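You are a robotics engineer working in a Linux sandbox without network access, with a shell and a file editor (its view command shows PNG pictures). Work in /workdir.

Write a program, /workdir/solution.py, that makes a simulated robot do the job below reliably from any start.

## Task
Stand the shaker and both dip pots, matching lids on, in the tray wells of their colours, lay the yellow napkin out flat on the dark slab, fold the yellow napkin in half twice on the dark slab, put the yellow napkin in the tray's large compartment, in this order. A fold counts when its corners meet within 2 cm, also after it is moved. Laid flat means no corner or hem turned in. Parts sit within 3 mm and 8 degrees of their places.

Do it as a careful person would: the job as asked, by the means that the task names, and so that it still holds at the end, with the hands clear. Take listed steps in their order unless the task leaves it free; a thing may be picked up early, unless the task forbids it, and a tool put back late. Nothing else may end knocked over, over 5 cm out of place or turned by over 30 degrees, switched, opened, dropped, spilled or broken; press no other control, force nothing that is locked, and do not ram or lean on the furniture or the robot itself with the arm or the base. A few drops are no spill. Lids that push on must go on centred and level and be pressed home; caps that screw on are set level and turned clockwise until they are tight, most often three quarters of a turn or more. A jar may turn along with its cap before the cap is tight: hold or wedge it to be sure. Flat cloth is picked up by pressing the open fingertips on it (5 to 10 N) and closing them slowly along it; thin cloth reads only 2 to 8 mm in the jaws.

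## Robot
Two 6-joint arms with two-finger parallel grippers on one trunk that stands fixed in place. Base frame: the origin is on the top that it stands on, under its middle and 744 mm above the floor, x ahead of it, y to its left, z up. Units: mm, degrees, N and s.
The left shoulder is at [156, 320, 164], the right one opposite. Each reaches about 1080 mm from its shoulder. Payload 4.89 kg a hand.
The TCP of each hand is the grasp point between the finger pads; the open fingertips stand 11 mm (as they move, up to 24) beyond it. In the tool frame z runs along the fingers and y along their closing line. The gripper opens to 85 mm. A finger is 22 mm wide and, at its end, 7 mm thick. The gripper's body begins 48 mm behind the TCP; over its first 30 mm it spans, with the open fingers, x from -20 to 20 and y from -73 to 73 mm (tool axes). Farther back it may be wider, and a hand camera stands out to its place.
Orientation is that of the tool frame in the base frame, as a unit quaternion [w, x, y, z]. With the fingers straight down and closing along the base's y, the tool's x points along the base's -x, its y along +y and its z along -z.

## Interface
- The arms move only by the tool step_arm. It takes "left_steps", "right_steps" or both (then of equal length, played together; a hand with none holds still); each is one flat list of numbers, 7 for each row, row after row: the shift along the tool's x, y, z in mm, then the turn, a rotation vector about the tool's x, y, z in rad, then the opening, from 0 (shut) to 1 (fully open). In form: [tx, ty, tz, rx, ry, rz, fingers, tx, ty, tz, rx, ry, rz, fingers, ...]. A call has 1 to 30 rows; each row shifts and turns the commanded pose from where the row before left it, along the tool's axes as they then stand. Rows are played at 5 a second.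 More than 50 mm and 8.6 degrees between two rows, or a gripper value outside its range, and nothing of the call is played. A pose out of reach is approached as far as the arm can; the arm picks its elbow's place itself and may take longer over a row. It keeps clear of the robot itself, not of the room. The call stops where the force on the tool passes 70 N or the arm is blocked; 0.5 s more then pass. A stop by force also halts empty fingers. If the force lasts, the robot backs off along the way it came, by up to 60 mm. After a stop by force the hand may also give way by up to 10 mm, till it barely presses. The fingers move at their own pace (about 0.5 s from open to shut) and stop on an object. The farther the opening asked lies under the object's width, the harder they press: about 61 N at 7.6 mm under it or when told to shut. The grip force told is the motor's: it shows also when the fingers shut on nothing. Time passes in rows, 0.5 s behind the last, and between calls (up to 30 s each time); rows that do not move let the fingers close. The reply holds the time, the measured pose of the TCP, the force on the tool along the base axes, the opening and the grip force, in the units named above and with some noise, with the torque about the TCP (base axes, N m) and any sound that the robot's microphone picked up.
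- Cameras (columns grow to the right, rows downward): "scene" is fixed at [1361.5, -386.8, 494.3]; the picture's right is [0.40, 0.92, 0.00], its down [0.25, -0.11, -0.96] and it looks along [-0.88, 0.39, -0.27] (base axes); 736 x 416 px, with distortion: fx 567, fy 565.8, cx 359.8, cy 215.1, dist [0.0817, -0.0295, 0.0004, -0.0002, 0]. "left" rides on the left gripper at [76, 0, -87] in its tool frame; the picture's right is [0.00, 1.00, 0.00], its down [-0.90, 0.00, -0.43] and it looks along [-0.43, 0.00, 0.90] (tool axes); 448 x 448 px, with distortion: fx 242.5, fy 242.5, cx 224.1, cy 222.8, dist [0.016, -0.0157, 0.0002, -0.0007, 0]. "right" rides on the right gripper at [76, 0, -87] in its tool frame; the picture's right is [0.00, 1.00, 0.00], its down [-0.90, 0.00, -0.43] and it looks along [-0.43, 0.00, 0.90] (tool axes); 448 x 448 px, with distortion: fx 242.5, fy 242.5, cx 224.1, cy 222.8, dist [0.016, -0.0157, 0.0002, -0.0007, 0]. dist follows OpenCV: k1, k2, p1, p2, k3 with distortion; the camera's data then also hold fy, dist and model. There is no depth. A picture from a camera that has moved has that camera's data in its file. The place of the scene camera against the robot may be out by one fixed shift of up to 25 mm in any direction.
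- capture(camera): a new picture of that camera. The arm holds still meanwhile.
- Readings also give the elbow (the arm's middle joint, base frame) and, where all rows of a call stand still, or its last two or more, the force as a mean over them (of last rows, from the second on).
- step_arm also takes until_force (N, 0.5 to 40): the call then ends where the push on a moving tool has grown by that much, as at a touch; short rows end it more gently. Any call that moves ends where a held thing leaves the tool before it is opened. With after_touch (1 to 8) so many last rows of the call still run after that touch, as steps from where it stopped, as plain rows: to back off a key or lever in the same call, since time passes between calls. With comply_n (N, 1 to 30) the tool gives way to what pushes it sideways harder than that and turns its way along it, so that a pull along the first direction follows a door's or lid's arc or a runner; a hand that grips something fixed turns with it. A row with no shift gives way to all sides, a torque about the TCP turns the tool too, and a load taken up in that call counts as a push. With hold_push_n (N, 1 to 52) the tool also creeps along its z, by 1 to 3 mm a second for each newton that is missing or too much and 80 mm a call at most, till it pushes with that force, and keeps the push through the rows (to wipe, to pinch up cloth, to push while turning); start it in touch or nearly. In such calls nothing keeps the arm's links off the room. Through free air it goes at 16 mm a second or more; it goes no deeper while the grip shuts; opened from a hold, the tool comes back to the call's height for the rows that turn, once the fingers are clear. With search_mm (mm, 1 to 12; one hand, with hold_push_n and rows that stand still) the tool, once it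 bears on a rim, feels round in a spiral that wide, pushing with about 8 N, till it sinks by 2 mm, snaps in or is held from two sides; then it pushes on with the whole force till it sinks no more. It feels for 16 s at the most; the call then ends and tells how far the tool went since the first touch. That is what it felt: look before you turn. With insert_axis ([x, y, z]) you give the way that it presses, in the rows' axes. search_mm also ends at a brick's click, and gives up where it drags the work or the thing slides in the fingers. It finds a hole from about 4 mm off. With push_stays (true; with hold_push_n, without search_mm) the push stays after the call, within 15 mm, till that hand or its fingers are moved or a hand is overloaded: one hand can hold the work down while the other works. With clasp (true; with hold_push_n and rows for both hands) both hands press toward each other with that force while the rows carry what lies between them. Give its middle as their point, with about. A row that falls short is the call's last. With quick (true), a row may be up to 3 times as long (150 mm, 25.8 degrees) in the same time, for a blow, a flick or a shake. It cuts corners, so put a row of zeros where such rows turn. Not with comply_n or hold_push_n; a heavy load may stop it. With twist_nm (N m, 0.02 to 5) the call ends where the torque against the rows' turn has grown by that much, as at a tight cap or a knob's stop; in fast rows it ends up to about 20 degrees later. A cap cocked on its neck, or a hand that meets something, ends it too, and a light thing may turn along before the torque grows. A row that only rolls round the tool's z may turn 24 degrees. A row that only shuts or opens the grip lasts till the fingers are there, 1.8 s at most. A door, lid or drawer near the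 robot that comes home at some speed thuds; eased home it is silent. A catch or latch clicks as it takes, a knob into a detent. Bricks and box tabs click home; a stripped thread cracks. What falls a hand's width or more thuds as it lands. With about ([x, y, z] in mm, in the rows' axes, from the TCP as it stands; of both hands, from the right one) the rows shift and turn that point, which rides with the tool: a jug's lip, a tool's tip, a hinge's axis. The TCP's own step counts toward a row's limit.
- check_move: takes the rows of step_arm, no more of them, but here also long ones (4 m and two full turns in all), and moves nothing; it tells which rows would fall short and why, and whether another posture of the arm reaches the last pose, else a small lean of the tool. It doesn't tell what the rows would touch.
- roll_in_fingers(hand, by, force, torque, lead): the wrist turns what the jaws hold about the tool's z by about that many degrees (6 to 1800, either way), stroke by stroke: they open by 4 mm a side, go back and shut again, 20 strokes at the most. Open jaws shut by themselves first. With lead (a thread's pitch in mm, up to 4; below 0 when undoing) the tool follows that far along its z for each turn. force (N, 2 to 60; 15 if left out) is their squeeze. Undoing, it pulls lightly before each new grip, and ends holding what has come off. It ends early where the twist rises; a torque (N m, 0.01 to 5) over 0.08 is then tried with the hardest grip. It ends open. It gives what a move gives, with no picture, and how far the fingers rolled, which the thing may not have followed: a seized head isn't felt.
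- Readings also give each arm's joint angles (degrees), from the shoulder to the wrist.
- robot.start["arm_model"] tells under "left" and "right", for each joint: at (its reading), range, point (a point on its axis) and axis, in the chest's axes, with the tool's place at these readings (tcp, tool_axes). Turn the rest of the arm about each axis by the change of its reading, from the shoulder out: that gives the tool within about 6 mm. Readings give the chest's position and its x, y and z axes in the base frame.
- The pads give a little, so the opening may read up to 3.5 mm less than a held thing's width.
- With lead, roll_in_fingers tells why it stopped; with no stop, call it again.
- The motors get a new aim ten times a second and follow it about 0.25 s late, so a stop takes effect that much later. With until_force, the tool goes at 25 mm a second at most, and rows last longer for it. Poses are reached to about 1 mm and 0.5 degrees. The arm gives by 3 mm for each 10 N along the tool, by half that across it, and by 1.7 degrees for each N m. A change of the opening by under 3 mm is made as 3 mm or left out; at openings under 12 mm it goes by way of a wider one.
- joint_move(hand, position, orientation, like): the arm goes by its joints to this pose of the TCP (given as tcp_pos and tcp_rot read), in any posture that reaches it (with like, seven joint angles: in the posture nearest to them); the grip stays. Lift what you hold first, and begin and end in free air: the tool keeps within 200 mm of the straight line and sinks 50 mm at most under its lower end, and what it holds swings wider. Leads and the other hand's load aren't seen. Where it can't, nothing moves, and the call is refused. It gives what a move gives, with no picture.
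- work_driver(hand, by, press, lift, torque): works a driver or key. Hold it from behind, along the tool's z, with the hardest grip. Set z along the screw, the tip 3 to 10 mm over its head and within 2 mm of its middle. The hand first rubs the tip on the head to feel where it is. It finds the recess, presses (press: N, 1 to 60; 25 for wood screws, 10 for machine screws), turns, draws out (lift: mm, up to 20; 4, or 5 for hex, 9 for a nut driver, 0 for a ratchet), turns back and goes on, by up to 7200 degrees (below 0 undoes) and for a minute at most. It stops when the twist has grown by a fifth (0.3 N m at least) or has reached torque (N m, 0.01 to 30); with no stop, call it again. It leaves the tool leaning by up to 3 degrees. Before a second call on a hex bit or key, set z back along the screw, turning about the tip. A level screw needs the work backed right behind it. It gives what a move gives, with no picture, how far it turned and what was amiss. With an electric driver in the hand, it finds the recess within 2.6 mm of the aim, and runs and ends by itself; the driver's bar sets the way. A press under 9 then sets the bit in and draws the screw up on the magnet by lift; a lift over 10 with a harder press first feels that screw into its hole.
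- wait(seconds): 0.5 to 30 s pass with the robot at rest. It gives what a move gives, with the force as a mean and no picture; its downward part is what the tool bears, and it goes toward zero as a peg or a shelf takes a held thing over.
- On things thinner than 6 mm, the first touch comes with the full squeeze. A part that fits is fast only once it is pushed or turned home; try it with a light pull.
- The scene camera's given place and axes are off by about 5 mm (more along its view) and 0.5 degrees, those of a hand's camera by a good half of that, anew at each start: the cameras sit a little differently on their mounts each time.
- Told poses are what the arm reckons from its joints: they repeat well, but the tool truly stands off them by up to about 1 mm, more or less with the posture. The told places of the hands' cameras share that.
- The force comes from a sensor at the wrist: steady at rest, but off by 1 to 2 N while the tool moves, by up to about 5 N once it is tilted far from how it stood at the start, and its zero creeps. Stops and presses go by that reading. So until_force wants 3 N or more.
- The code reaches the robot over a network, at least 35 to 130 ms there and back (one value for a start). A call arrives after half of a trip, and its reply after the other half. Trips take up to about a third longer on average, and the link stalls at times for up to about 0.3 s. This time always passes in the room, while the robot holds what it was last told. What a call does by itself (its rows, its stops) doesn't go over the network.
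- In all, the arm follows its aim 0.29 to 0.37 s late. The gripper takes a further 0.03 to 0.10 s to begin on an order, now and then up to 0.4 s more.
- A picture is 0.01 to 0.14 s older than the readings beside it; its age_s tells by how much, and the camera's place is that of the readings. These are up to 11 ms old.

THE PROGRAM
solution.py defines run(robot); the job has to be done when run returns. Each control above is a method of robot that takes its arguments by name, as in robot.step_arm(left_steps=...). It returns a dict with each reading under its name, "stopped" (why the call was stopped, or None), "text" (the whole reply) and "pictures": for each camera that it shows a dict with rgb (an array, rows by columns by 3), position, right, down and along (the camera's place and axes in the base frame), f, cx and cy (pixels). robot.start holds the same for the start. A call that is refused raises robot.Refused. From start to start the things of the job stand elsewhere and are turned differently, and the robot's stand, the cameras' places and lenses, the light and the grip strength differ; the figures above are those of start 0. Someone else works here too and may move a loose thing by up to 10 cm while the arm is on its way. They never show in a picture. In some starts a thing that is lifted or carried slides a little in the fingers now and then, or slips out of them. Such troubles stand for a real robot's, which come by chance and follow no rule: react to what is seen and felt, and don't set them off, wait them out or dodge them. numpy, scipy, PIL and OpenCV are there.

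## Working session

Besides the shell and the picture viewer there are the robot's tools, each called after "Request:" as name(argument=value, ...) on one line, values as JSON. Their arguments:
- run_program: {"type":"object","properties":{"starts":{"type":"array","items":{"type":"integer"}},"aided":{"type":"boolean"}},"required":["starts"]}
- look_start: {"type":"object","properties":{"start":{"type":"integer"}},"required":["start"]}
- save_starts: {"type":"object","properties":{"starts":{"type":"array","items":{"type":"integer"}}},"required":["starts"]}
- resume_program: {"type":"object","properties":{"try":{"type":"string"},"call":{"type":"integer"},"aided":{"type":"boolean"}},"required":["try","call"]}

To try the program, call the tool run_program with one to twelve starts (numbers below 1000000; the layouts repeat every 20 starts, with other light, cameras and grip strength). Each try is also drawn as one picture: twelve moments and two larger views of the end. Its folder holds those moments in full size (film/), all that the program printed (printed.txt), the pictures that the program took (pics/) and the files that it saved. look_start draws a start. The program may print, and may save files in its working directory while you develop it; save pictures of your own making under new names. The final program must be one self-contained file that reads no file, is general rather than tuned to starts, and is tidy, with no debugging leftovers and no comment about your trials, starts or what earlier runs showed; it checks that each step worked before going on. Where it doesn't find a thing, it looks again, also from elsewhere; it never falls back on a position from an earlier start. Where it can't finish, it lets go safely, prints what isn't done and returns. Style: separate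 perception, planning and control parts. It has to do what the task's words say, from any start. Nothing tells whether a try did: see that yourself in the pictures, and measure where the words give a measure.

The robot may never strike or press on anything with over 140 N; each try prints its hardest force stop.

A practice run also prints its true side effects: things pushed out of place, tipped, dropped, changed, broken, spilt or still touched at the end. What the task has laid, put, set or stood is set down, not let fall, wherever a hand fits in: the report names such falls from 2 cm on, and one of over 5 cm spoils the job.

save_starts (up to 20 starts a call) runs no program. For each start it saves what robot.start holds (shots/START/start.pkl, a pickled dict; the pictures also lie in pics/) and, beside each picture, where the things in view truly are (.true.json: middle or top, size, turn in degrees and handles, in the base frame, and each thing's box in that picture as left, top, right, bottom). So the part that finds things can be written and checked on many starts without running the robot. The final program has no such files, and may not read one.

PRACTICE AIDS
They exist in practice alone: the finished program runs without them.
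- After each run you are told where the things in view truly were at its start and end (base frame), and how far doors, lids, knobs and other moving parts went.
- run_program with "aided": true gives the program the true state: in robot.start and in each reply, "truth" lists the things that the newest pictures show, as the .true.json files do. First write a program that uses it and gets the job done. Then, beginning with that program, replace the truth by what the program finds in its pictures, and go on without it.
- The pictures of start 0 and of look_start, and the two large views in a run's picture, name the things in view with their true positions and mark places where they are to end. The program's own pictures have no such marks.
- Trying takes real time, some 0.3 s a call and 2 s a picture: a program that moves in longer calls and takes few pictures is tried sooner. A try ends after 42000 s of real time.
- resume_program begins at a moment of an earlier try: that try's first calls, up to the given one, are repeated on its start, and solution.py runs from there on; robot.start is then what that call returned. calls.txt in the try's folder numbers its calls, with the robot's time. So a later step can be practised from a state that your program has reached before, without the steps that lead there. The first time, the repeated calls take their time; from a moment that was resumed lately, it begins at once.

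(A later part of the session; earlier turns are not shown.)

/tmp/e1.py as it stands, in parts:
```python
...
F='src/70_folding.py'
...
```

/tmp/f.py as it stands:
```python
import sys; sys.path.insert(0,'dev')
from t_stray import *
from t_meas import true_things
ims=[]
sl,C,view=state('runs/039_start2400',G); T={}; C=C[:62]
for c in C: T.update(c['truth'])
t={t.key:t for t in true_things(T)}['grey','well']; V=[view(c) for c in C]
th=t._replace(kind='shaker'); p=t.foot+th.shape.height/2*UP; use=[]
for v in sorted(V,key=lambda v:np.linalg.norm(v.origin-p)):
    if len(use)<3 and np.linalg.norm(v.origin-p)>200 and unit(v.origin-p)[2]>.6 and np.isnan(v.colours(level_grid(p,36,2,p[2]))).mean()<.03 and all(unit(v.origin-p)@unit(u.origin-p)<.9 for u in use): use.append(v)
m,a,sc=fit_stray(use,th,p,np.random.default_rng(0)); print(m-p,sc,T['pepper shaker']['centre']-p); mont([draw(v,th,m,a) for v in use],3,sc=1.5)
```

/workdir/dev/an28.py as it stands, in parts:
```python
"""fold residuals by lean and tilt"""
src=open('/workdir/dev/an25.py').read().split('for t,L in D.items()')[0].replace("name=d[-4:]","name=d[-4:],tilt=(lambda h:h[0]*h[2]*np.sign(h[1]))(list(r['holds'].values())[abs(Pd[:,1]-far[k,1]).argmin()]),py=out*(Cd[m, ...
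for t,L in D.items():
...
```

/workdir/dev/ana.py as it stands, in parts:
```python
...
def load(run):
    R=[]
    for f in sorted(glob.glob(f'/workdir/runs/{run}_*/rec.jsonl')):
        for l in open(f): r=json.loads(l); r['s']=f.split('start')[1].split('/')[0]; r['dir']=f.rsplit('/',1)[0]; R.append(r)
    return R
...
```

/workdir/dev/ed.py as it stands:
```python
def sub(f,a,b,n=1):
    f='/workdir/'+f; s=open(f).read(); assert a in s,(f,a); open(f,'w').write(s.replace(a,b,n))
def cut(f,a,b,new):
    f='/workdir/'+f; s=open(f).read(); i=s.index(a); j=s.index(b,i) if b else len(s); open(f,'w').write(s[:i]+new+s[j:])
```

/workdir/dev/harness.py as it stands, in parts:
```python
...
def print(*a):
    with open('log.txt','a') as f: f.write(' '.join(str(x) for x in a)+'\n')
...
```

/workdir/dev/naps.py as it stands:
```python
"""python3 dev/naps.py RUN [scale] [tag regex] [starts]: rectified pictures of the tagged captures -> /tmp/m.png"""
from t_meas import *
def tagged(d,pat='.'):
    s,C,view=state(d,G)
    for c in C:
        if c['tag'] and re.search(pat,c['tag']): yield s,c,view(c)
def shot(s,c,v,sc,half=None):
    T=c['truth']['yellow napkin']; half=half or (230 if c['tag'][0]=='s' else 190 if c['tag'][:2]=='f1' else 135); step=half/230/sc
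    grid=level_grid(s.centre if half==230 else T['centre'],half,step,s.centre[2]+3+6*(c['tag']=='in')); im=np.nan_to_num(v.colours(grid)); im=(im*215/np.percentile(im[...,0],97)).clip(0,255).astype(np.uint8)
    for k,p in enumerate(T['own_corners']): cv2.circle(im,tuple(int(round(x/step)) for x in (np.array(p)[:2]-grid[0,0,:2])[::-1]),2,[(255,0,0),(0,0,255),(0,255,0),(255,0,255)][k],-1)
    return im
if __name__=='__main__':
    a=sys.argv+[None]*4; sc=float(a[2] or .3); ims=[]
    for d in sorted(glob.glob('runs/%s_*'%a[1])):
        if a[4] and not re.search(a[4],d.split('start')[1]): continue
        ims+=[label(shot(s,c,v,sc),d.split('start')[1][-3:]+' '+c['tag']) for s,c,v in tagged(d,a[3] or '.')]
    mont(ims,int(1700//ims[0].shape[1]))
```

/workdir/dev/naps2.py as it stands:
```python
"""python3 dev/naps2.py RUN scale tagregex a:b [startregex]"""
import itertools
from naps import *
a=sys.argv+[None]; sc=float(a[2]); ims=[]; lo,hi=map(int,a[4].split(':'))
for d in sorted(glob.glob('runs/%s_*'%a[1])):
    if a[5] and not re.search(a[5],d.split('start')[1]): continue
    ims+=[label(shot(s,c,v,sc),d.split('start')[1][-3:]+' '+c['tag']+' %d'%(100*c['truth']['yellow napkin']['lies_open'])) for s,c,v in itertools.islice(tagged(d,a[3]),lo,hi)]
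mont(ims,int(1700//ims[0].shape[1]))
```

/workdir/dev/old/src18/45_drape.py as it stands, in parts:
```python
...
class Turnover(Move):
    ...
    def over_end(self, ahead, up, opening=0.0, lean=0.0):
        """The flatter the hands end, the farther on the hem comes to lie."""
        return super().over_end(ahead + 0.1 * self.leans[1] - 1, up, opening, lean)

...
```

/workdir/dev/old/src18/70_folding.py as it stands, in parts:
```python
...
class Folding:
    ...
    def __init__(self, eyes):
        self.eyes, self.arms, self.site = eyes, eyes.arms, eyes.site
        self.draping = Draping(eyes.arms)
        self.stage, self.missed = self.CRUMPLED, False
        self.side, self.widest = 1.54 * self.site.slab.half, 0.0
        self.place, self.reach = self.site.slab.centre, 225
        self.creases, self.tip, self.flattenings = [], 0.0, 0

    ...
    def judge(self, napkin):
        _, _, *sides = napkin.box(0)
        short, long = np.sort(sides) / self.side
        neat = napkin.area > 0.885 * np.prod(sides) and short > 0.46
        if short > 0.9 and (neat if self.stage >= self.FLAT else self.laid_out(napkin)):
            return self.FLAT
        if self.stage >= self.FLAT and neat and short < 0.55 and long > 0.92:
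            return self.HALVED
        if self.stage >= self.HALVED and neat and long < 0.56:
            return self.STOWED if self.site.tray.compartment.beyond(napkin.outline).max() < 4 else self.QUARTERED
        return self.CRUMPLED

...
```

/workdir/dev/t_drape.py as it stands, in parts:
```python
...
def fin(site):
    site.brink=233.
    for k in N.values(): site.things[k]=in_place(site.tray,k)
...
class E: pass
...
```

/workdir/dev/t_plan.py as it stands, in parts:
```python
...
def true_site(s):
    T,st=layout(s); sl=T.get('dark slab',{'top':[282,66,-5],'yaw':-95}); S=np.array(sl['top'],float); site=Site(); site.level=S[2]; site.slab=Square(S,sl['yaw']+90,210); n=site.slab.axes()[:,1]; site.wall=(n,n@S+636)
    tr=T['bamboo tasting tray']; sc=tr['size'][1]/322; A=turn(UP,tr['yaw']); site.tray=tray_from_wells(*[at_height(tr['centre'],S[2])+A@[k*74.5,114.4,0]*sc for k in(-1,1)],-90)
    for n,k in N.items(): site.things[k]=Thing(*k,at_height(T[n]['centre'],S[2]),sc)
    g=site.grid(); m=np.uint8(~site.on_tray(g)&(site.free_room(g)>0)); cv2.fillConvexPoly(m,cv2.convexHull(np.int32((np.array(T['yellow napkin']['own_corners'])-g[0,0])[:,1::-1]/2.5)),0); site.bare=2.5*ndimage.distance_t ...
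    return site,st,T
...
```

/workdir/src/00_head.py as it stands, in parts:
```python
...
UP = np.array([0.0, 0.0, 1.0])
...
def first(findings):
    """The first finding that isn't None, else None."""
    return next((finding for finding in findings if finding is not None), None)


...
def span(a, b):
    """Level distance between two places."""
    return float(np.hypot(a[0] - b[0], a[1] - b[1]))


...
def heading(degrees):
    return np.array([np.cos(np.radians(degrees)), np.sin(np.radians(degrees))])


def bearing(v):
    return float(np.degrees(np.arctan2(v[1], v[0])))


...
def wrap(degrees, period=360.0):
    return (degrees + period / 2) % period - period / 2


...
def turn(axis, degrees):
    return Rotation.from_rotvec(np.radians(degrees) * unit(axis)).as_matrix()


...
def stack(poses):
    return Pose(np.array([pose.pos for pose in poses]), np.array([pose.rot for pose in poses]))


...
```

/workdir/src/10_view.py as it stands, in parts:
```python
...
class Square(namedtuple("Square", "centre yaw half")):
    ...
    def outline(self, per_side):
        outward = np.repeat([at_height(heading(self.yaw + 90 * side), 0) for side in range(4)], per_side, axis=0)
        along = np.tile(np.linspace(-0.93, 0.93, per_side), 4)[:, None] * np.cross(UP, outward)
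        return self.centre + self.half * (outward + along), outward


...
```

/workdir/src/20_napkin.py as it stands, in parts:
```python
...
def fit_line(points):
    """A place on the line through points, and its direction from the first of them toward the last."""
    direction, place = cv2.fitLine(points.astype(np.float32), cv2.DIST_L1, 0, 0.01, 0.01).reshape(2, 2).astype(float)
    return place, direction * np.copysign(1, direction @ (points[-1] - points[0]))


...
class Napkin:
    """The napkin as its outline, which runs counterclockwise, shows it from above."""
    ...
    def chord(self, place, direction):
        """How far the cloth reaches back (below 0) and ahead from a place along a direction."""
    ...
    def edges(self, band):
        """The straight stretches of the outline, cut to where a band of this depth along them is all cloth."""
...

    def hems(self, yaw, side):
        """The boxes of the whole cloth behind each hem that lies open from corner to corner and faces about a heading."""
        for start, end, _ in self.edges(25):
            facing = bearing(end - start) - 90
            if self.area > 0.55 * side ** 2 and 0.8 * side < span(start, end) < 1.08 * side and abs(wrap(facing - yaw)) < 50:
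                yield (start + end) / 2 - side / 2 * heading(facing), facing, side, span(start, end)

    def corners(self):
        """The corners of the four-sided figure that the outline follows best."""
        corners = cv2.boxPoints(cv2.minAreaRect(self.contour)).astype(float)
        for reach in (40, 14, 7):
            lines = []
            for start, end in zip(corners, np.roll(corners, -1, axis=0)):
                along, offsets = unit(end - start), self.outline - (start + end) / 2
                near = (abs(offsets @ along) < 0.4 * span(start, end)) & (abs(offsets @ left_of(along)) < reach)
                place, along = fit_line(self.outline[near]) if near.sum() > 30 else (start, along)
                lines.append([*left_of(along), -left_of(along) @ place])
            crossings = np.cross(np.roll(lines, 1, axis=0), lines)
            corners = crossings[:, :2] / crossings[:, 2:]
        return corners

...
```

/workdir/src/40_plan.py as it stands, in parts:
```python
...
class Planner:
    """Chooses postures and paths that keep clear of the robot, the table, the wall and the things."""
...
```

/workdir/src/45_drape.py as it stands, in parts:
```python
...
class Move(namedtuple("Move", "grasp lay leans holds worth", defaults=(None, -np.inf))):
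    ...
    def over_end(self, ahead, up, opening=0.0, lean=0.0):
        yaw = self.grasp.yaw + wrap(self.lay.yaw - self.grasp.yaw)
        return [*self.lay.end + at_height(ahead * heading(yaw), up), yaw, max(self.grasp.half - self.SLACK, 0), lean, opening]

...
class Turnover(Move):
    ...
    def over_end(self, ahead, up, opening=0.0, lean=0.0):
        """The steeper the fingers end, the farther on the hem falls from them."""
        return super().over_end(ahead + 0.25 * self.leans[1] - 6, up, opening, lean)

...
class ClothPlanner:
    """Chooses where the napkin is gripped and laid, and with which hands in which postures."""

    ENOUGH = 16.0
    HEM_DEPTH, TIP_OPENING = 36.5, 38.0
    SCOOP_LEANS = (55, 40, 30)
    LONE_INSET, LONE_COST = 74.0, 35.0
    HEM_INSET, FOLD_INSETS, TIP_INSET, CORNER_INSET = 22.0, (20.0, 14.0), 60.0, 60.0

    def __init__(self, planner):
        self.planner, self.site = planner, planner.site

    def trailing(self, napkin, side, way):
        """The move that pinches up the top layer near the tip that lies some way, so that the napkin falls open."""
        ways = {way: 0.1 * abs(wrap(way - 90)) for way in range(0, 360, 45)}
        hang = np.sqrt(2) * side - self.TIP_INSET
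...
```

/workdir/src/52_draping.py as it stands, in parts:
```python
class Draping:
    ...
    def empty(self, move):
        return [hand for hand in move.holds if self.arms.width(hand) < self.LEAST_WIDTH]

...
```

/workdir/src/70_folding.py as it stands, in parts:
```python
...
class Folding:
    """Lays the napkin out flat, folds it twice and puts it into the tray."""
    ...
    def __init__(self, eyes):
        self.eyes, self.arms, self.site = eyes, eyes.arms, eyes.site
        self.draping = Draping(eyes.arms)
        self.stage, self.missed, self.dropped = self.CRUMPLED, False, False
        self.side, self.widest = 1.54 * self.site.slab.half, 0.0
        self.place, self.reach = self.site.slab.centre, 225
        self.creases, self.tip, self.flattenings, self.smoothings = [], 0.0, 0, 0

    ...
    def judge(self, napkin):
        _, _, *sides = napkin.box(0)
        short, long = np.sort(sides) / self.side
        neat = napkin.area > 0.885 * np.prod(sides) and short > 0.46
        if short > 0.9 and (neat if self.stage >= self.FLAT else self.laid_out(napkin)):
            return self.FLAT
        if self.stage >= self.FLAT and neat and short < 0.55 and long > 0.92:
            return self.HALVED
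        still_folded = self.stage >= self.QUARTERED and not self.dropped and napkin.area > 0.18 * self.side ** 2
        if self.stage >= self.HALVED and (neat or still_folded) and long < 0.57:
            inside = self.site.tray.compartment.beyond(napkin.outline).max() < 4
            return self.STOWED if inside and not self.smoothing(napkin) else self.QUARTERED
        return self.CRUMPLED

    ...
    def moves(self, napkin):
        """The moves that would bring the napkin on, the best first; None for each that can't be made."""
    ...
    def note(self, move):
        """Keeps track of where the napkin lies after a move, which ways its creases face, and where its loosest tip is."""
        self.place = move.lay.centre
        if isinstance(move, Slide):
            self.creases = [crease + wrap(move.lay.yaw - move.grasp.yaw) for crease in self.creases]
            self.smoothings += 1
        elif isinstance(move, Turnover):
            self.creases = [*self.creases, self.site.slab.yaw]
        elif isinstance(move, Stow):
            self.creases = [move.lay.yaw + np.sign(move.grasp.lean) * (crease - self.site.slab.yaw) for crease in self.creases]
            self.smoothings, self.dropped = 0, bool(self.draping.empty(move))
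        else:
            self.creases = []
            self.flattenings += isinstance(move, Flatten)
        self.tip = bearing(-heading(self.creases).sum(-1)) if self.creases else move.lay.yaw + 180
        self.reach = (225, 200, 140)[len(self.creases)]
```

View /tmp/m1.png

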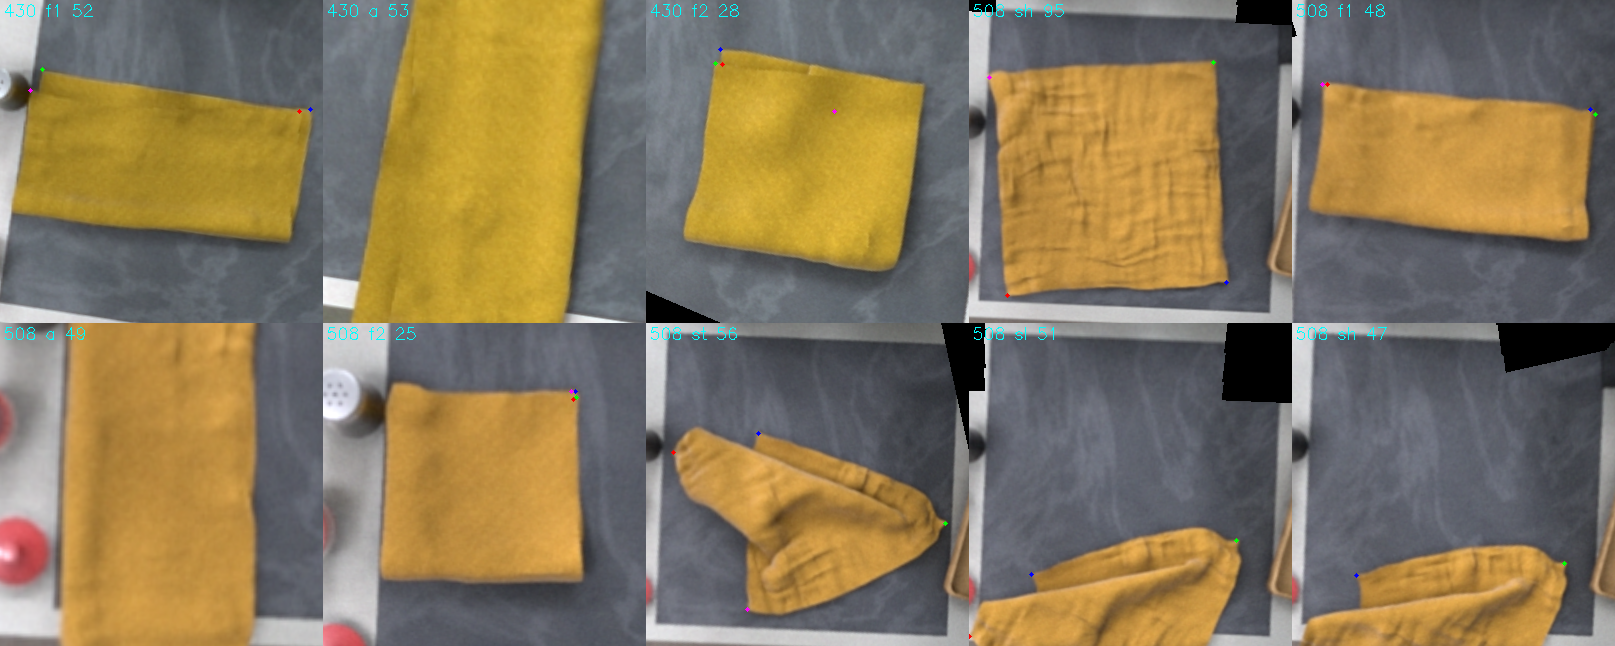

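View /tmp/m.png

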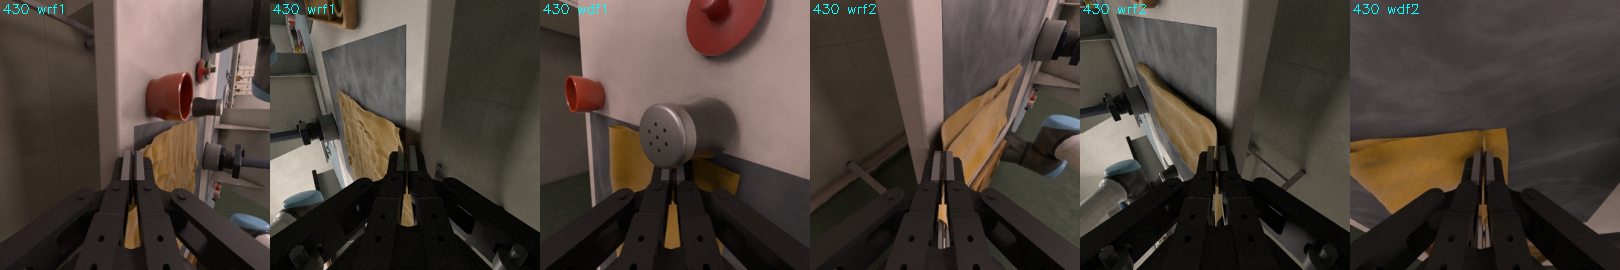

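```bash
cd /workdir; cat > /tmp/t.py <<'EOF'
import sys,glob,json
exec(''.join(open(f).read() for f in sorted(glob.glob('/workdir/src/*.py'))))
R=[json.loads(l) for l in open('/workdir/runs/044_start3508/rec.jsonl')]
for b in R[-4:]:
    n=Napkin(np.array(b['outline'])); print(b['tag'],np.round(b['box'][2:]),round(b['area']/np.prod(b['box'][2:]),3),np.round(cv2.approxPolyDP(n.contour,6,True)[:,0]).astype(int).tolist(),b.get('grasp',{}).get('half'))
R=[json.loads(l) for l in open('/workdir/runs/044_start3419/rec.jsonl')]; print(R[-1]['C1'],R[-1]['box'])
EOF
python3 /tmp/t.py; grep -nE "^>|Trouble" runs/044_start3419/log.txt | sed -n 13,20p | cut -c1-150; grep -A22 -m15 "^> " runs/044_start3419/log.txt | tail -22 | cut -c1-150
```

```text
f2 [167. 180.] 0.841 [[236, -111], [262, -92], [381, -94], [382, 68], [230, 64], [230, -42], [221, -84], [236, -93]] 61.536860486779034
st [311. 302.] 0.614 [[242, -72], [276, -72], [310, -55], [376, 30], [448, 27], [478, 35], [482, 77], [442, 191], [398, 273], [354, 308], [310, 275], [228, 45], [250, 30], [220, -48]] 0
sl [179. 385.] 0.693 [[383, 264], [361, 201], [399, 47], [427, -23], [456, -25], [468, -99], [512, -114], [535, -97], [546, -67], [536, -39], [539, 209], [437, 263]] 108.8077934652602
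sh [155. 378.] 0.726 [[415, 272], [386, 213], [391, 121], [429, -21], [477, -21], [493, -93], [527, -104], [544, -86], [531, -72], [542, -22], [531, 68], [541, 228], [471, 265]] 106.09715607047545
[[556.0, -35.0, -38.0], [552.0, -32.0, -37.0], [560.0, -30.0, -12.0], [560.0, -36.0, -14.0]] [[499.4, 59.0], -12.824394226074215, 158.70411682128906, 162.77078247070312]
368:> b open 0.27 top 18 D [1, 7, 7, 8, 12, 12] vis [164, 160, 165, 157] [5, 8, 1, 4] 161
391:> b open 0.26 top 26 D [1, 8, 12, 12, 17, 17] vis [160, 161, 157, 158] [9, 3, 2, 4] 159
421:> in open 0.26 top 27 D [4, 7, 13, 14, 17, 17] vis [162, 157, 156, 160] [7, 1, 4, 6] 159
449:> in open 0.25 top 41 D [5, 6, 24, 24, 26, 26] vis [163, 156, 154, 148] [8, 2, 7, 7] 155
499:Trouble: the napkin isn't to be seen.
514:Trouble: the napkin isn't to be seen.
530:Trouble: the napkin isn't to be seen.
547:Trouble: the napkin isn't to be seen.
  #383 t857.9 step R [494.5, -165.1, 415.2] F[-0.2, -0.2, 0.6] w85.1 g0  
  #384 t861.8 step L [573.7, 36.3, 144.7] F[0.4, 0.4, 0.6] w85.1 g0  
  #386 t865.3 step L [537.6, 40.1, -16.2] F[-0.4, -0.5, 2.0] w85.1 g0  
  #387 t868.2 step L [538.5, 40.3, 39.7] F[-0.5, 0.2, 1.6] w85.1 g0  
  #388 t870.9 step L [564.5, 36.9, 17.7] F[-1.4, 0.0, 2.3] w8.9 g0  
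  #389 t872.5 step L [564.5, 36.9, 17.9] F[-1.5, -0.2, 3.1] w2.6 g66  
  #390 t879.3 step L [378.4, 289.6, 249.6] F[0.5, -0.5, 0.3] w2.6 g66  
  #391 t882.2 step L [293.7, 496.7, 254.2] F[0.6, -0.3, 0.2] w2.6 g66  
  #392 cap065 left
tag 65 whin
  #393 t888.9 step L [317.2, 328.9, 64.8] F[-0.1, 0.9, -0.5] w2.6 g66  
  #394 t890.8 step L [323.5, 277.4, 32.9] F[-1.0, 0.9, 2.5] w2.6 g65  
  #395 cap066 left
tag 66 wdin
  #396 t897.5 step L [340.5, 383.5, 251.6] F[0.4, 0.1, 0.1] w2.6 g66  
  #397 t903.0 step L [479.3, 45.4, 244.5] F[0.1, 0.2, 0.1] w2.6 g66  
  #398 t909.6 step L [497.3, 43.8, 67.9] F[-0.8, 0.4, 0.8] w2.6 g65  
  #399 t911.7 step L [555.0, 38.2, 27.2] F[-1.3, -0.1, 1.8] w2.6 g66  
  #400 t913.0 step L [555.1, 37.6, 32.5] F[-0.4, 0.3, 0.7] w30.0 g0  
  #401 t914.5 step L [584.3, 35.2, 53.8] F[-0.8, 0.0, 1.1] w30.0 g0  
  #402 t916.1 step L [565.7, 36.4, 159.0] F[0.0, -0.2, 0.0] w30.0 g0  
  #403 t917.6 step L [565.7, 36.4, 158.7] F[0.0, 0.0, -0.1] w85.1 g0  
```

```bash
cd /workdir; sed -n 450,486p runs/044_start3419/log.txt | cut -c1-120; python3 - <<'EOF'
import sys,pickle,cv2,numpy as np,glob
ims=[]
for d,n in [('044_start3419',i) for i in range(70,75)]:
    ims.append(cv2.resize(np.asarray(pickle.load(open('/workdir/runs/%s/cap%03d.pk'%(d,n),'rb'))['pic']['rgb'])[...,::-1],(280,280),interpolation=cv2.INTER_AREA))
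cv2.imwrite('/tmp/m.png',np.hstack(ims))
EOF
```

```text
  #408 t927.6 step R [494.6, -164.8, 414.6] F[-0.2, 0.2, 0.4] w85.1 g0  
  #409 t931.3 step L [566.4, 98.1, 159.1] F[0.4, 0.7, 0.7] w85.1 g0  
  #411 t933.4 step L [567.1, 99.0, 18.8] F[0.2, -0.4, 0.5] w9.2 g0  
  #412 t934.5 wait L [567.1, 99.1, 19.4] F[0.3, -0.4, 0.5] w9.2 g0 m0.6 R [494.7, -164.6, 414.5] F[-0.2, 0.4, 0.4] w85.1
  #413 t935.3 step L [567.1, 99.0, 18.2] F[0.6, -0.1, 0.9] w9.2 g0  
  #414 t936.6 wait L [567.1, 99.0, 18.3] F[0.5, -0.1, 1.1] w9.2 g0 m0.9 R [494.7, -164.6, 414.5] F[-0.3, 0.3, 0.6] w85.1
  #415 t937.4 step L [567.0, 99.0, 16.5] F[0.5, 0.2, 1.3] w9.2 g0  
  #416 t938.5 wait L [567.0, 99.0, 16.5] F[0.6, 0.0, 1.3] w9.2 g0 m1.3 R [494.7, -164.5, 414.5] F[-0.3, 0.3, 0.7] w85.1 
  #417 t939.4 step L [567.4, 99.1, 14.9] F[1.5, 0.1, 2.1] w9.2 g0  
  #418 t940.4 wait L [567.3, 99.1, 14.9] F[1.6, -0.1, 2.2] w9.2 g0 m2.2 R [494.6, -164.5, 414.6] F[-0.1, 0.3, 0.6] w85.1
  #419 t941.2 step L [567.8, 99.1, 13.8] F[1.9, -0.2, 2.9] w9.2 g0  
  #420 t942.3 wait L [567.6, 99.1, 13.7] F[1.9, 0.1, 2.8] w9.2 g0 m2.8 R [494.6, -164.6, 414.6] F[-0.3, 0.3, 0.3] w85.1 
  #421 t943.2 step L [567.8, 99.1, 12.4] F[2.2, -0.3, 3.4] w9.2 g0  
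  #422 t944.2 wait L [567.4, 99.1, 12.4] F[2.1, -0.2, 3.0] w9.2 g0 m3.0 R [494.6, -164.5, 414.6] F[-0.1, 0.1, 0.4] w85.1
  #423 t945.1 step L [567.7, 99.1, 11.4] F[2.3, 0.1, 3.5] w9.2 g0  
  #424 t946.1 wait L [567.7, 99.1, 11.4] F[2.2, 0.0, 3.7] w9.2 g0 m3.4 R [494.6, -164.6, 414.6] F[-0.4, 0.4, 0.4] w85.1 
  #425 t947.0 step L [567.3, 98.8, 9.7] F[2.6, -0.2, 4.1] w9.6 g0  
  #426 t948.0 wait L [567.1, 98.8, 9.0] F[2.9, -0.4, 3.2] w9.6 g0 m3.2 R [494.6, -164.6, 414.5] F[-0.1, 0.5, 0.5] w85.1 
  #427 t948.9 step L [567.9, 98.9, 7.9] F[3.1, -0.2, 3.5] w9.6 g0  
  #428 t950.0 wait L [567.9, 98.9, 7.9] F[3.0, -0.2, 3.5] w9.6 g0 m3.5 R [494.6, -164.5, 414.6] F[-0.1, 0.6, 0.4] w85.1 
  #429 t950.8 step L [567.5, 98.7, 7.1] F[3.2, -0.3, 3.5] w9.6 g0  
  #430 t951.9 wait L [567.4, 98.7, 7.0] F[3.1, -0.1, 3.6] w9.6 g0 m3.5 R [494.6, -164.6, 414.6] F[-0.4, 0.5, 0.5] w85.1 
  #431 t952.8 step L [568.0, 98.9, 5.2] F[3.3, -0.4, 2.8] w9.6 g0  
  #432 t953.8 wait L [568.0, 98.9, 5.1] F[3.3, -0.4, 2.9] w9.6 g0 m3.0 R [494.6, -164.6, 414.5] F[-0.1, 0.5, 0.6] w85.1 
  #433 t954.7 step L [567.6, 98.9, 4.1] F[3.6, -0.3, 3.6] w9.6 g0  
  #434 t955.7 wait L [567.6, 98.9, 4.0] F[3.4, -0.4, 3.1] w9.6 g0 m3.4 R [494.6, -164.5, 414.5] F[-0.2, 0.4, 0.4] w85.1 
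  #435 t956.6 step L [568.0, 98.9, 2.3] F[4.1, -0.8, 3.7] w9.6 g0  
  #436 t957.6 wait L [567.8, 98.9, 2.3] F[4.0, -0.5, 3.7] w9.6 g0 m3.6 R [494.6, -164.6, 414.6] F[-0.2, 0.4, 0.4] w85.1 
  #437 t958.5 step L [567.7, 98.7, 1.1] F[3.8, -0.7, 3.9] w9.6 g0  
  #438 t959.6 wait L [567.6, 98.8, 1.1] F[4.1, -0.6, 4.1] w9.6 g0 m4.0 R [494.6, -164.6, 414.5] F[-0.3, 0.4, 0.5] w85.1 
  #439 t960.4 step L [568.3, 98.6, 0.0] F[4.0, -0.2, 3.8] w9.6 g0  
  #440 t961.5 wait L [568.3, 98.5, 0.0] F[4.2, -0.5, 3.9] w9.6 g0 m3.9 R [494.6, -164.6, 414.6] F[-0.2, 0.3, 0.4] w85.1 
  #441 t963.5 step L [573.2, 116.6, -6.6] F[7.5, -2.6, 3.0] w9.2 g0  
  #442 cap069 left
tag 69 wdb
  #443 t965.9 step L [570.7, 116.8, 158.4] F[0.1, -0.1, -0.3] w9.2 g0  
  #444 t967.6 step L [570.8, 116.9, 158.2] F[0.2, -0.1, -0.3] w85.1 g0  
```

View /tmp/m.png

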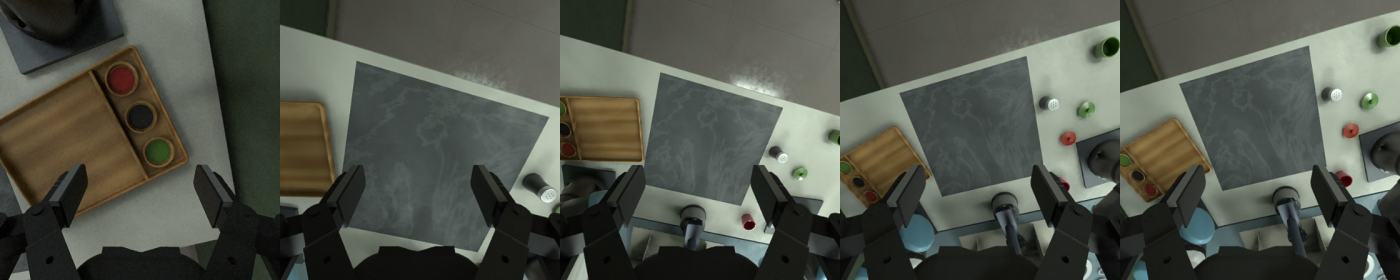

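```bash
cd /workdir; python3 dev/naps2.py 043 0.52 '^(s|st)$' 2:12 '3165|3279|3308'
```

```text
(no output)
```

View /tmp/m.png

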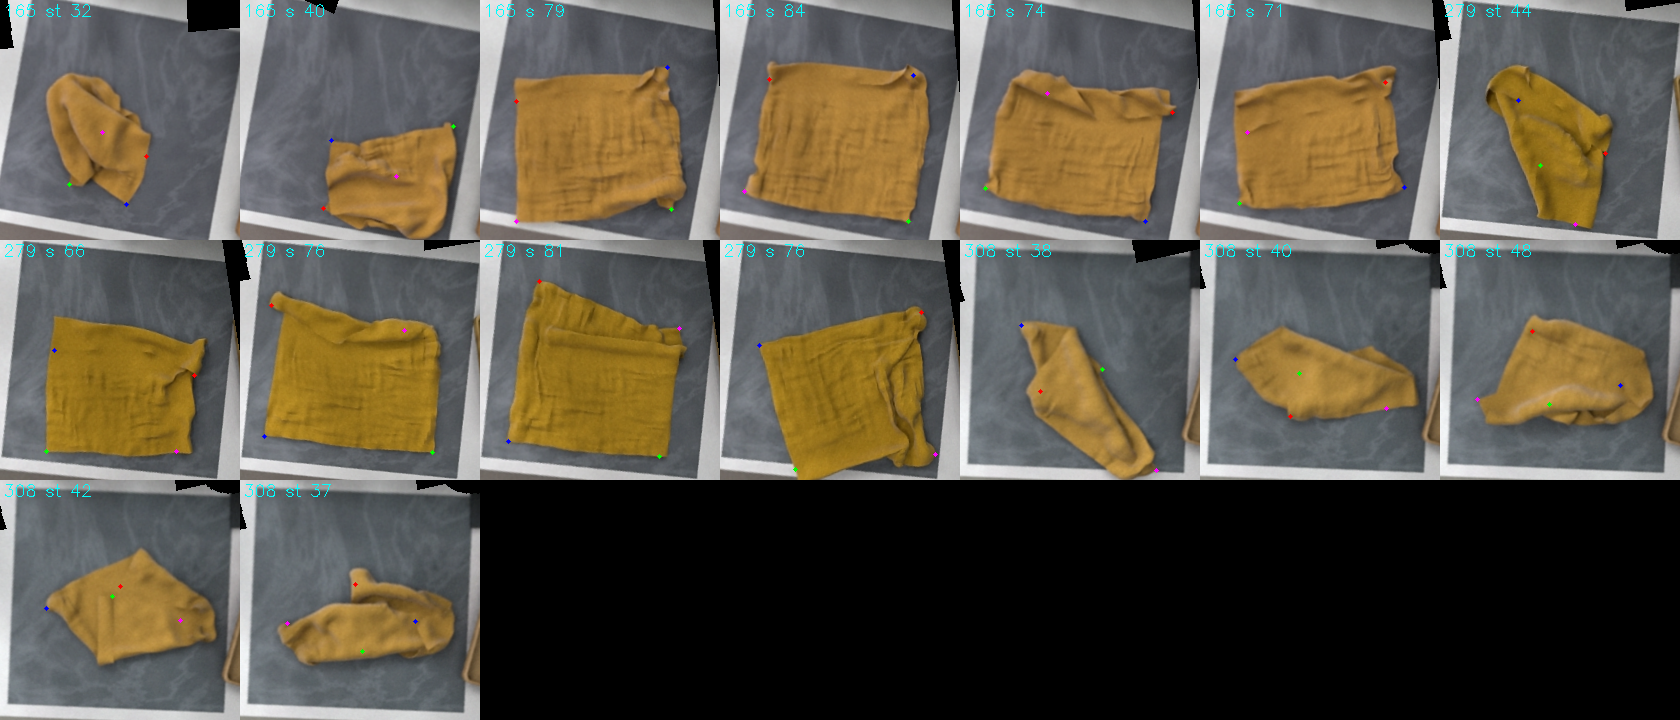

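```bash
cd /workdir; cat > dev/t_retry.py <<'EOF'
from t_drape import *
import json,glob
for d in sys.argv[1:]:
    s=int(d.split('start')[1]); site,st,T=true_site(s%20); fin(site); e=E(); e.arms=None; e.site=site; e.planner=Planner(site); F=Folding(e)
    R=[json.loads(l) for l in open('/workdir/runs/'+d+'/rec.jsonl')]
    for b in R[3:]:
        if b['judged']: continue
        O=np.array(b['outline']); nap=Napkin(np.stack([O,(O+np.roll(O,-1,0))/2],1).reshape(-1,2)); F.side=b['side']; m=first(F.moves(nap))
        print(s,b['tag'],b['open'],'side',round(b['side']),'edges',[(int(span(a,c)),int(wrap(bearing(c-a)-90-site.slab.yaw))) for a,c,_ in nap.edges(25)],'hems',len(list(nap.hems(site.slab.yaw,F.side))),type(m).__name__,flush=True)
EOF
cd dev; timeout 550 python3 t_retry.py 043_start3165 043_start3279; grep -E "check|Trouble" ../runs/043_start3279/log.txt | cut -c1-220
```

```text
3165 in 0.24 side 324 edges [(160, -96), (157, -2), (120, 103), (120, 173)] hems 0 Trail
3165 st 0.32 side 324 edges [(164, -62), (102, 90), (66, 138)] hems 0 Slide
3165 sl 0.34 side 324 edges [(179, -68), (162, -22), (112, 86), (65, 138)] hems 0 Spread
3165 s 0.4 side 324 edges [(136, -81), (183, 1), (178, 91), (84, 102), (237, -159)] hems 0 Spread
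3165 s 0.79 side 324 edges [(290, -166), (269, -79), (177, 12), (70, 31), (173, 102)] hems 0 Spread
3165 s 0.84 side 324 edges [(200, -89), (167, -3), (249, 3), (210, 89), (123, 102), (246, -176), (104, -163)] hems 0 Spread
3165 s 0.74 side 324 edges [(114, -102), (156, -86), (208, -2), (204, 5), (246, 92), (307, -170)] hems 0 Spread
3165 s 0.71 side 324 edges [(213, -75), (200, 11), (157, 20), (110, 106), (194, -161)] hems 0 Spread
3279 sh 0.94 side 323 edges [(230, -95), (166, -84), (322, 0), (312, 99), (312, 87), (307, -179)] hems 1 Slide
3279 sl 0.94 side 323 edges [(267, -92), (151, -86), (311, -1), (315, 96), (319, 88), (223, -179), (244, -176)] hems 1 Flatten
3279 in 0.23 side 323 edges [(157, -79), (156, 11), (120, 101), (154, 175)] hems 0 Slide
3279 st 0.44 side 323 edges [(286, -62), (102, -7), (213, 87), (205, 151)] hems 0 Spread
3279 s 0.66 side 323 edges [(160, -92), (179, -83), (225, 3), (143, 9), (207, 92), (55, 82), (157, 166), (196, 179)] hems 0 Spread
3279 s 0.76 side 323 edges [(260, -93), (322, 0), (210, 92), (97, 178), (321, 167)] hems 1 Slide
3279 s 0.81 side 323 edges [(264, -92), (206, -3), (218, 2), (242, 90), (290, 177), (296, 163)] hems 0 Spread
3279 s 0.76 side 323 edges [(276, -68), (251, 25), (291, 113), (111, 97), (311, -160)] hems 0 Spread
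Trouble: the red pot isn't to be seen.
Trouble: flipped.
```

```bash
cd /workdir; for f in 45_drape 50_control 52_draping 70_folding; do cp dev/old/src18/$f.py src/; done; cat > /tmp/e.py <<'EOF'
import sys; sys.path.insert(0,'/workdir/dev')
from ed import *
f='src/45_drape.py'
sub(f,'''"""The flatter the hands end, the farther on the hem comes to lie."""
        return super().over_end(ahead + 0.1 * self.leans[1] - 1, up, opening, lean)''','''"""The steeper the fingers end, the farther on the hem falls from them."""
        return super().over_end(ahead + 0.25 * self.leans[1] - 5.5, up, opening, lean)''')
sub(f,"22.0, (20.0, 14.0), 60.0, 60.0","22.0, (20.0, 14.0), 60.0, 54.0")
f='src/20_napkin.py'
cut(f,"    def hems(self","    def corners(self",'''    def hems(self, yaw, side):
        """The box of the whole cloth behind a hem that lies open from corner to corner and faces about a heading, if one does."""
        reaches = self.outline @ heading(yaw + np.arange(-48, 49, 2))
        rims = reaches > reaches.max(0) - 18
        place, along = fit_line(self.outline[rims[:, rims.sum(0).argmax()]])
        facing = yaw + wrap(bearing(along) - 90 - yaw, 180)
        rights, lefts = np.transpose([self.chord(place - depth * heading(facing), heading(facing + 90)) for depth in (13, 25)])
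        right, left = rights.max(), lefts.min()
        if self.area > 0.55 * side ** 2 and 0.8 * side < left - right < 1.08 * side:
            yield place + (left + right) / 2 * heading(facing + 90) - side / 2 * heading(facing), facing, side, left - right

''')
f='src/70_folding.py'
sub(f,"self.stage, self.missed = self.CRUMPLED, False","self.stage, self.missed, self.dropped = self.CRUMPLED, False, False")
sub(f,'''        if self.stage >= self.HALVED and neat and long < 0.56:
''','''        still_folded = self.stage >= self.QUARTERED and not self.dropped and napkin.area > 0.18 * self.side ** 2
        if self.stage >= self.HALVED and (neat or still_folded) and long < 0.57:
''')
sub(f,'''(crease - self.site.slab.yaw) for crease in self.creases]
''','''(crease - self.site.slab.yaw) for crease in self.creases]
            self.dropped = bool(self.draping.empty(move))
''')
EOF
python3 /tmp/e.py; cat > dev/t_hems.py <<'EOF'
import sys,glob,json
exec(''.join(open(f).read() for f in sorted(glob.glob('/workdir/dev/old/src18/*.py')))); old=Napkin.hems
exec(''.join(open(f).read() for f in sorted(glob.glob('/workdir/src/*.py'))))
D=[]
for f in sorted(glob.glob('/workdir/runs/0[34]*/rec.jsonl')):
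    for l in open(f):
        b=json.loads(l)
        if b.get('judged')!=0 or 'outline' not in b or 'side' not in b or 'slab' not in b: continue
        O=np.array(b['outline']); n=Napkin(np.stack([O,(O+np.roll(O,-1,0))/2],1).reshape(-1,2)); y=b['slab'][1]; A,B=list(old(n,y,b['side'])),list(n.hems(y,b['side']))
        def true(h):
            e=[h[0]+h[2]/2*heading(h[1])+k*h[3]/2*heading(h[1]+90) for k in(-1,1)]; return [int(min(span(p,c) for c in b['C1'])) for p in e]
        if A and B: D.append([wrap(A[0][1]-B[0][1]),*((A[0][0]+A[0][2]/2*heading(A[0][1])-B[0][0]-B[0][2]/2*heading(B[0][1]))@turn(UP,B[0][1])[:2,:2]),A[0][3]-B[0][3],max(true(A[0])),max(true(B[0]))])
        elif A or B: print(f[14:17],f.split('start')[1][:4],b['tag'],b['open'],'old' if A else 'new',int((A or B)[0][3]),true((A or B)[0]),end=' | ')
D=np.array(D); print('\n',len(D),np.percentile(D,(1,50,99),axis=0).round(1))
EOF
python3 dev/t_hems.py
```

```text
031 720/ s 0.92 new 314 [9, 11] | 031 827/ s 0.93 new 316 [1, 18] | 031 875/ s 0.61 new 268 [23, 13] | 031 875/ s 0.86 new 307 [3, 3] | 031 875/ s 0.87 new 306 [2, 1] | 031 875/ s 0.86 new 305 [3, 1] | 031 875/ s 0.86 new 303 [4, 1] | 031 875/ s 0.87 new 299 [1, 3] | 032 1005 sl 0.66 new 312 [10, 14] | 032 1089 s 0.71 new 311 [9, 10] | 032 1089 s 0.78 new 310 [12, 4] | 032 1089 s 0.82 new 314 [6, 11] | 032 1089 s 0.75 new 312 [13, 7] | 032 1112 sl 0.67 new 307 [9, 3] | 032 1112 sl 0.66 new 308 [14, 3] | 032 1112 sl 0.67 new 259 [33, 5] | 032 1134 sl 0.65 new 307 [12, 3] | 032 1134 sl 0.66 new 310 [12, 3] | 033 1241 s 0.92 new 314 [19, 7] | 033 1262 sh 0.95 new 308 [3, 5] | 033 1262 s 0.93 new 309 [6, 8] | 033 1262 s 0.93 new 303 [11, 8] | 033 1262 s 0.91 new 282 [22, 8] | 033 1262 sl 0.92 new 292 [22, 1] | 033 1283 sh 0.95 new 265 [64, 2] | 033 1283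 sl 0.9 new 312 [9, 10] | 033 1307 s 0.88 new 294 [26, 3] | 033 1307 s 0.82 old 297 [34, 44] | 033 1307 sl 0.64 new 304 [14, 18] | 033 1328 s 0.63 new 261 [5, 4] | 033 1328 s 0.85 new 271 [2, 48] | 033 1328 s 0.85 new 273 [45, 12] | 033 1328 s 0.91 new 296 [20, 5] | 033 1328 s 0.87 new 301 [19, 4] | 033 1328 s 0.86 new 272 [7, 18] | 033 1328 sl 0.96 new 300 [6, 5] | 033 1350 sl 0.69 new 310 [11, 6] | 033 1350 sl 0.97 new 278 [54, 2] | 033 1350 sh 0.92 new 320 [3, 7] | 033 1350 sh 0.89 new 285 [44, 8] | 033 1350 sh 0.95 new 264 [3, 72] | 033 1350 sl 0.96 new 315 [9, 3] | 033 1372 sl 0.81 new 291 [4, 10] | 033 1395 s 0.83 new 278 [39, 3] | 033 1395 s 0.78 new 305 [11, 12] | 033 1395 s 0.78 new 285 [30, 7] | 033 1395 s 0.71 new 308 [11, 8] | 033 1395 s 0.84 new 297 [16, 9] | 033 1395 s 0.84 new 264 [19, 38] | 033 1416 sh 0.93 new 318 [3, 33] | 034 1441 s 0.61 new 299 [7, 1] | 034 1460 sl 0.67 new 301 [6, 3] | 034 1460 s 0.59 new 287 [9, 27] | 034 1488 sl 0.67 new 308 [9, 4] | 034 1671 sh 0.98 new 310 [19, 4] | 035 1680 sh 0.67 new 311 [9, 14] | 035 1680 sh 0.65 new 312 [6, 21] | 035 1824 sl 0.69 new 311 [10, 3] | 035 1870 sl 0.67 new 308 [7, 2] | 035 1893 sl 0.65 new 313 [10, 5] | 037 2047 sl 0.68 new 311 [10, 3] | 037 2158 sl 0.69 new 311 [14, 2] | 039 2637 sl 0.96 new 316 [10, 5] | 040 2661 s 0.86 new 293 [3, 31] | 040 2670 s 0.72 new 275 [30, 2] | 041 2701 s 0.73 new 302 [15, 10] | 041 2715 sl 0.68 new 308 [6, 1] | 041 2718 sl 0.67 new 307 [6, 1] | 042 2968 sl 0.67 new 296 [3, 1] | 043 3165 s 0.84 new 310 [16, 0] | 043 3165 s 0.74 new 308 [16, 1] | 043 3165 s 0.71 new 293 [11, 28] | 043 3279 s 0.66 new 271 [4, 25] | 043 3279 s 0.81 new 302 [3, 13] | 044 3508 st 0.57 old 277 [43, 126] | 
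 404 [[ -7.1 -23.  -18.3 -37.8   2.    2. ]
 [ -0.1   0.1   0.2  -1.4   9.    8. ]
 [ 11.3   1.2  12.9   3.   82.9  85.8]]
```

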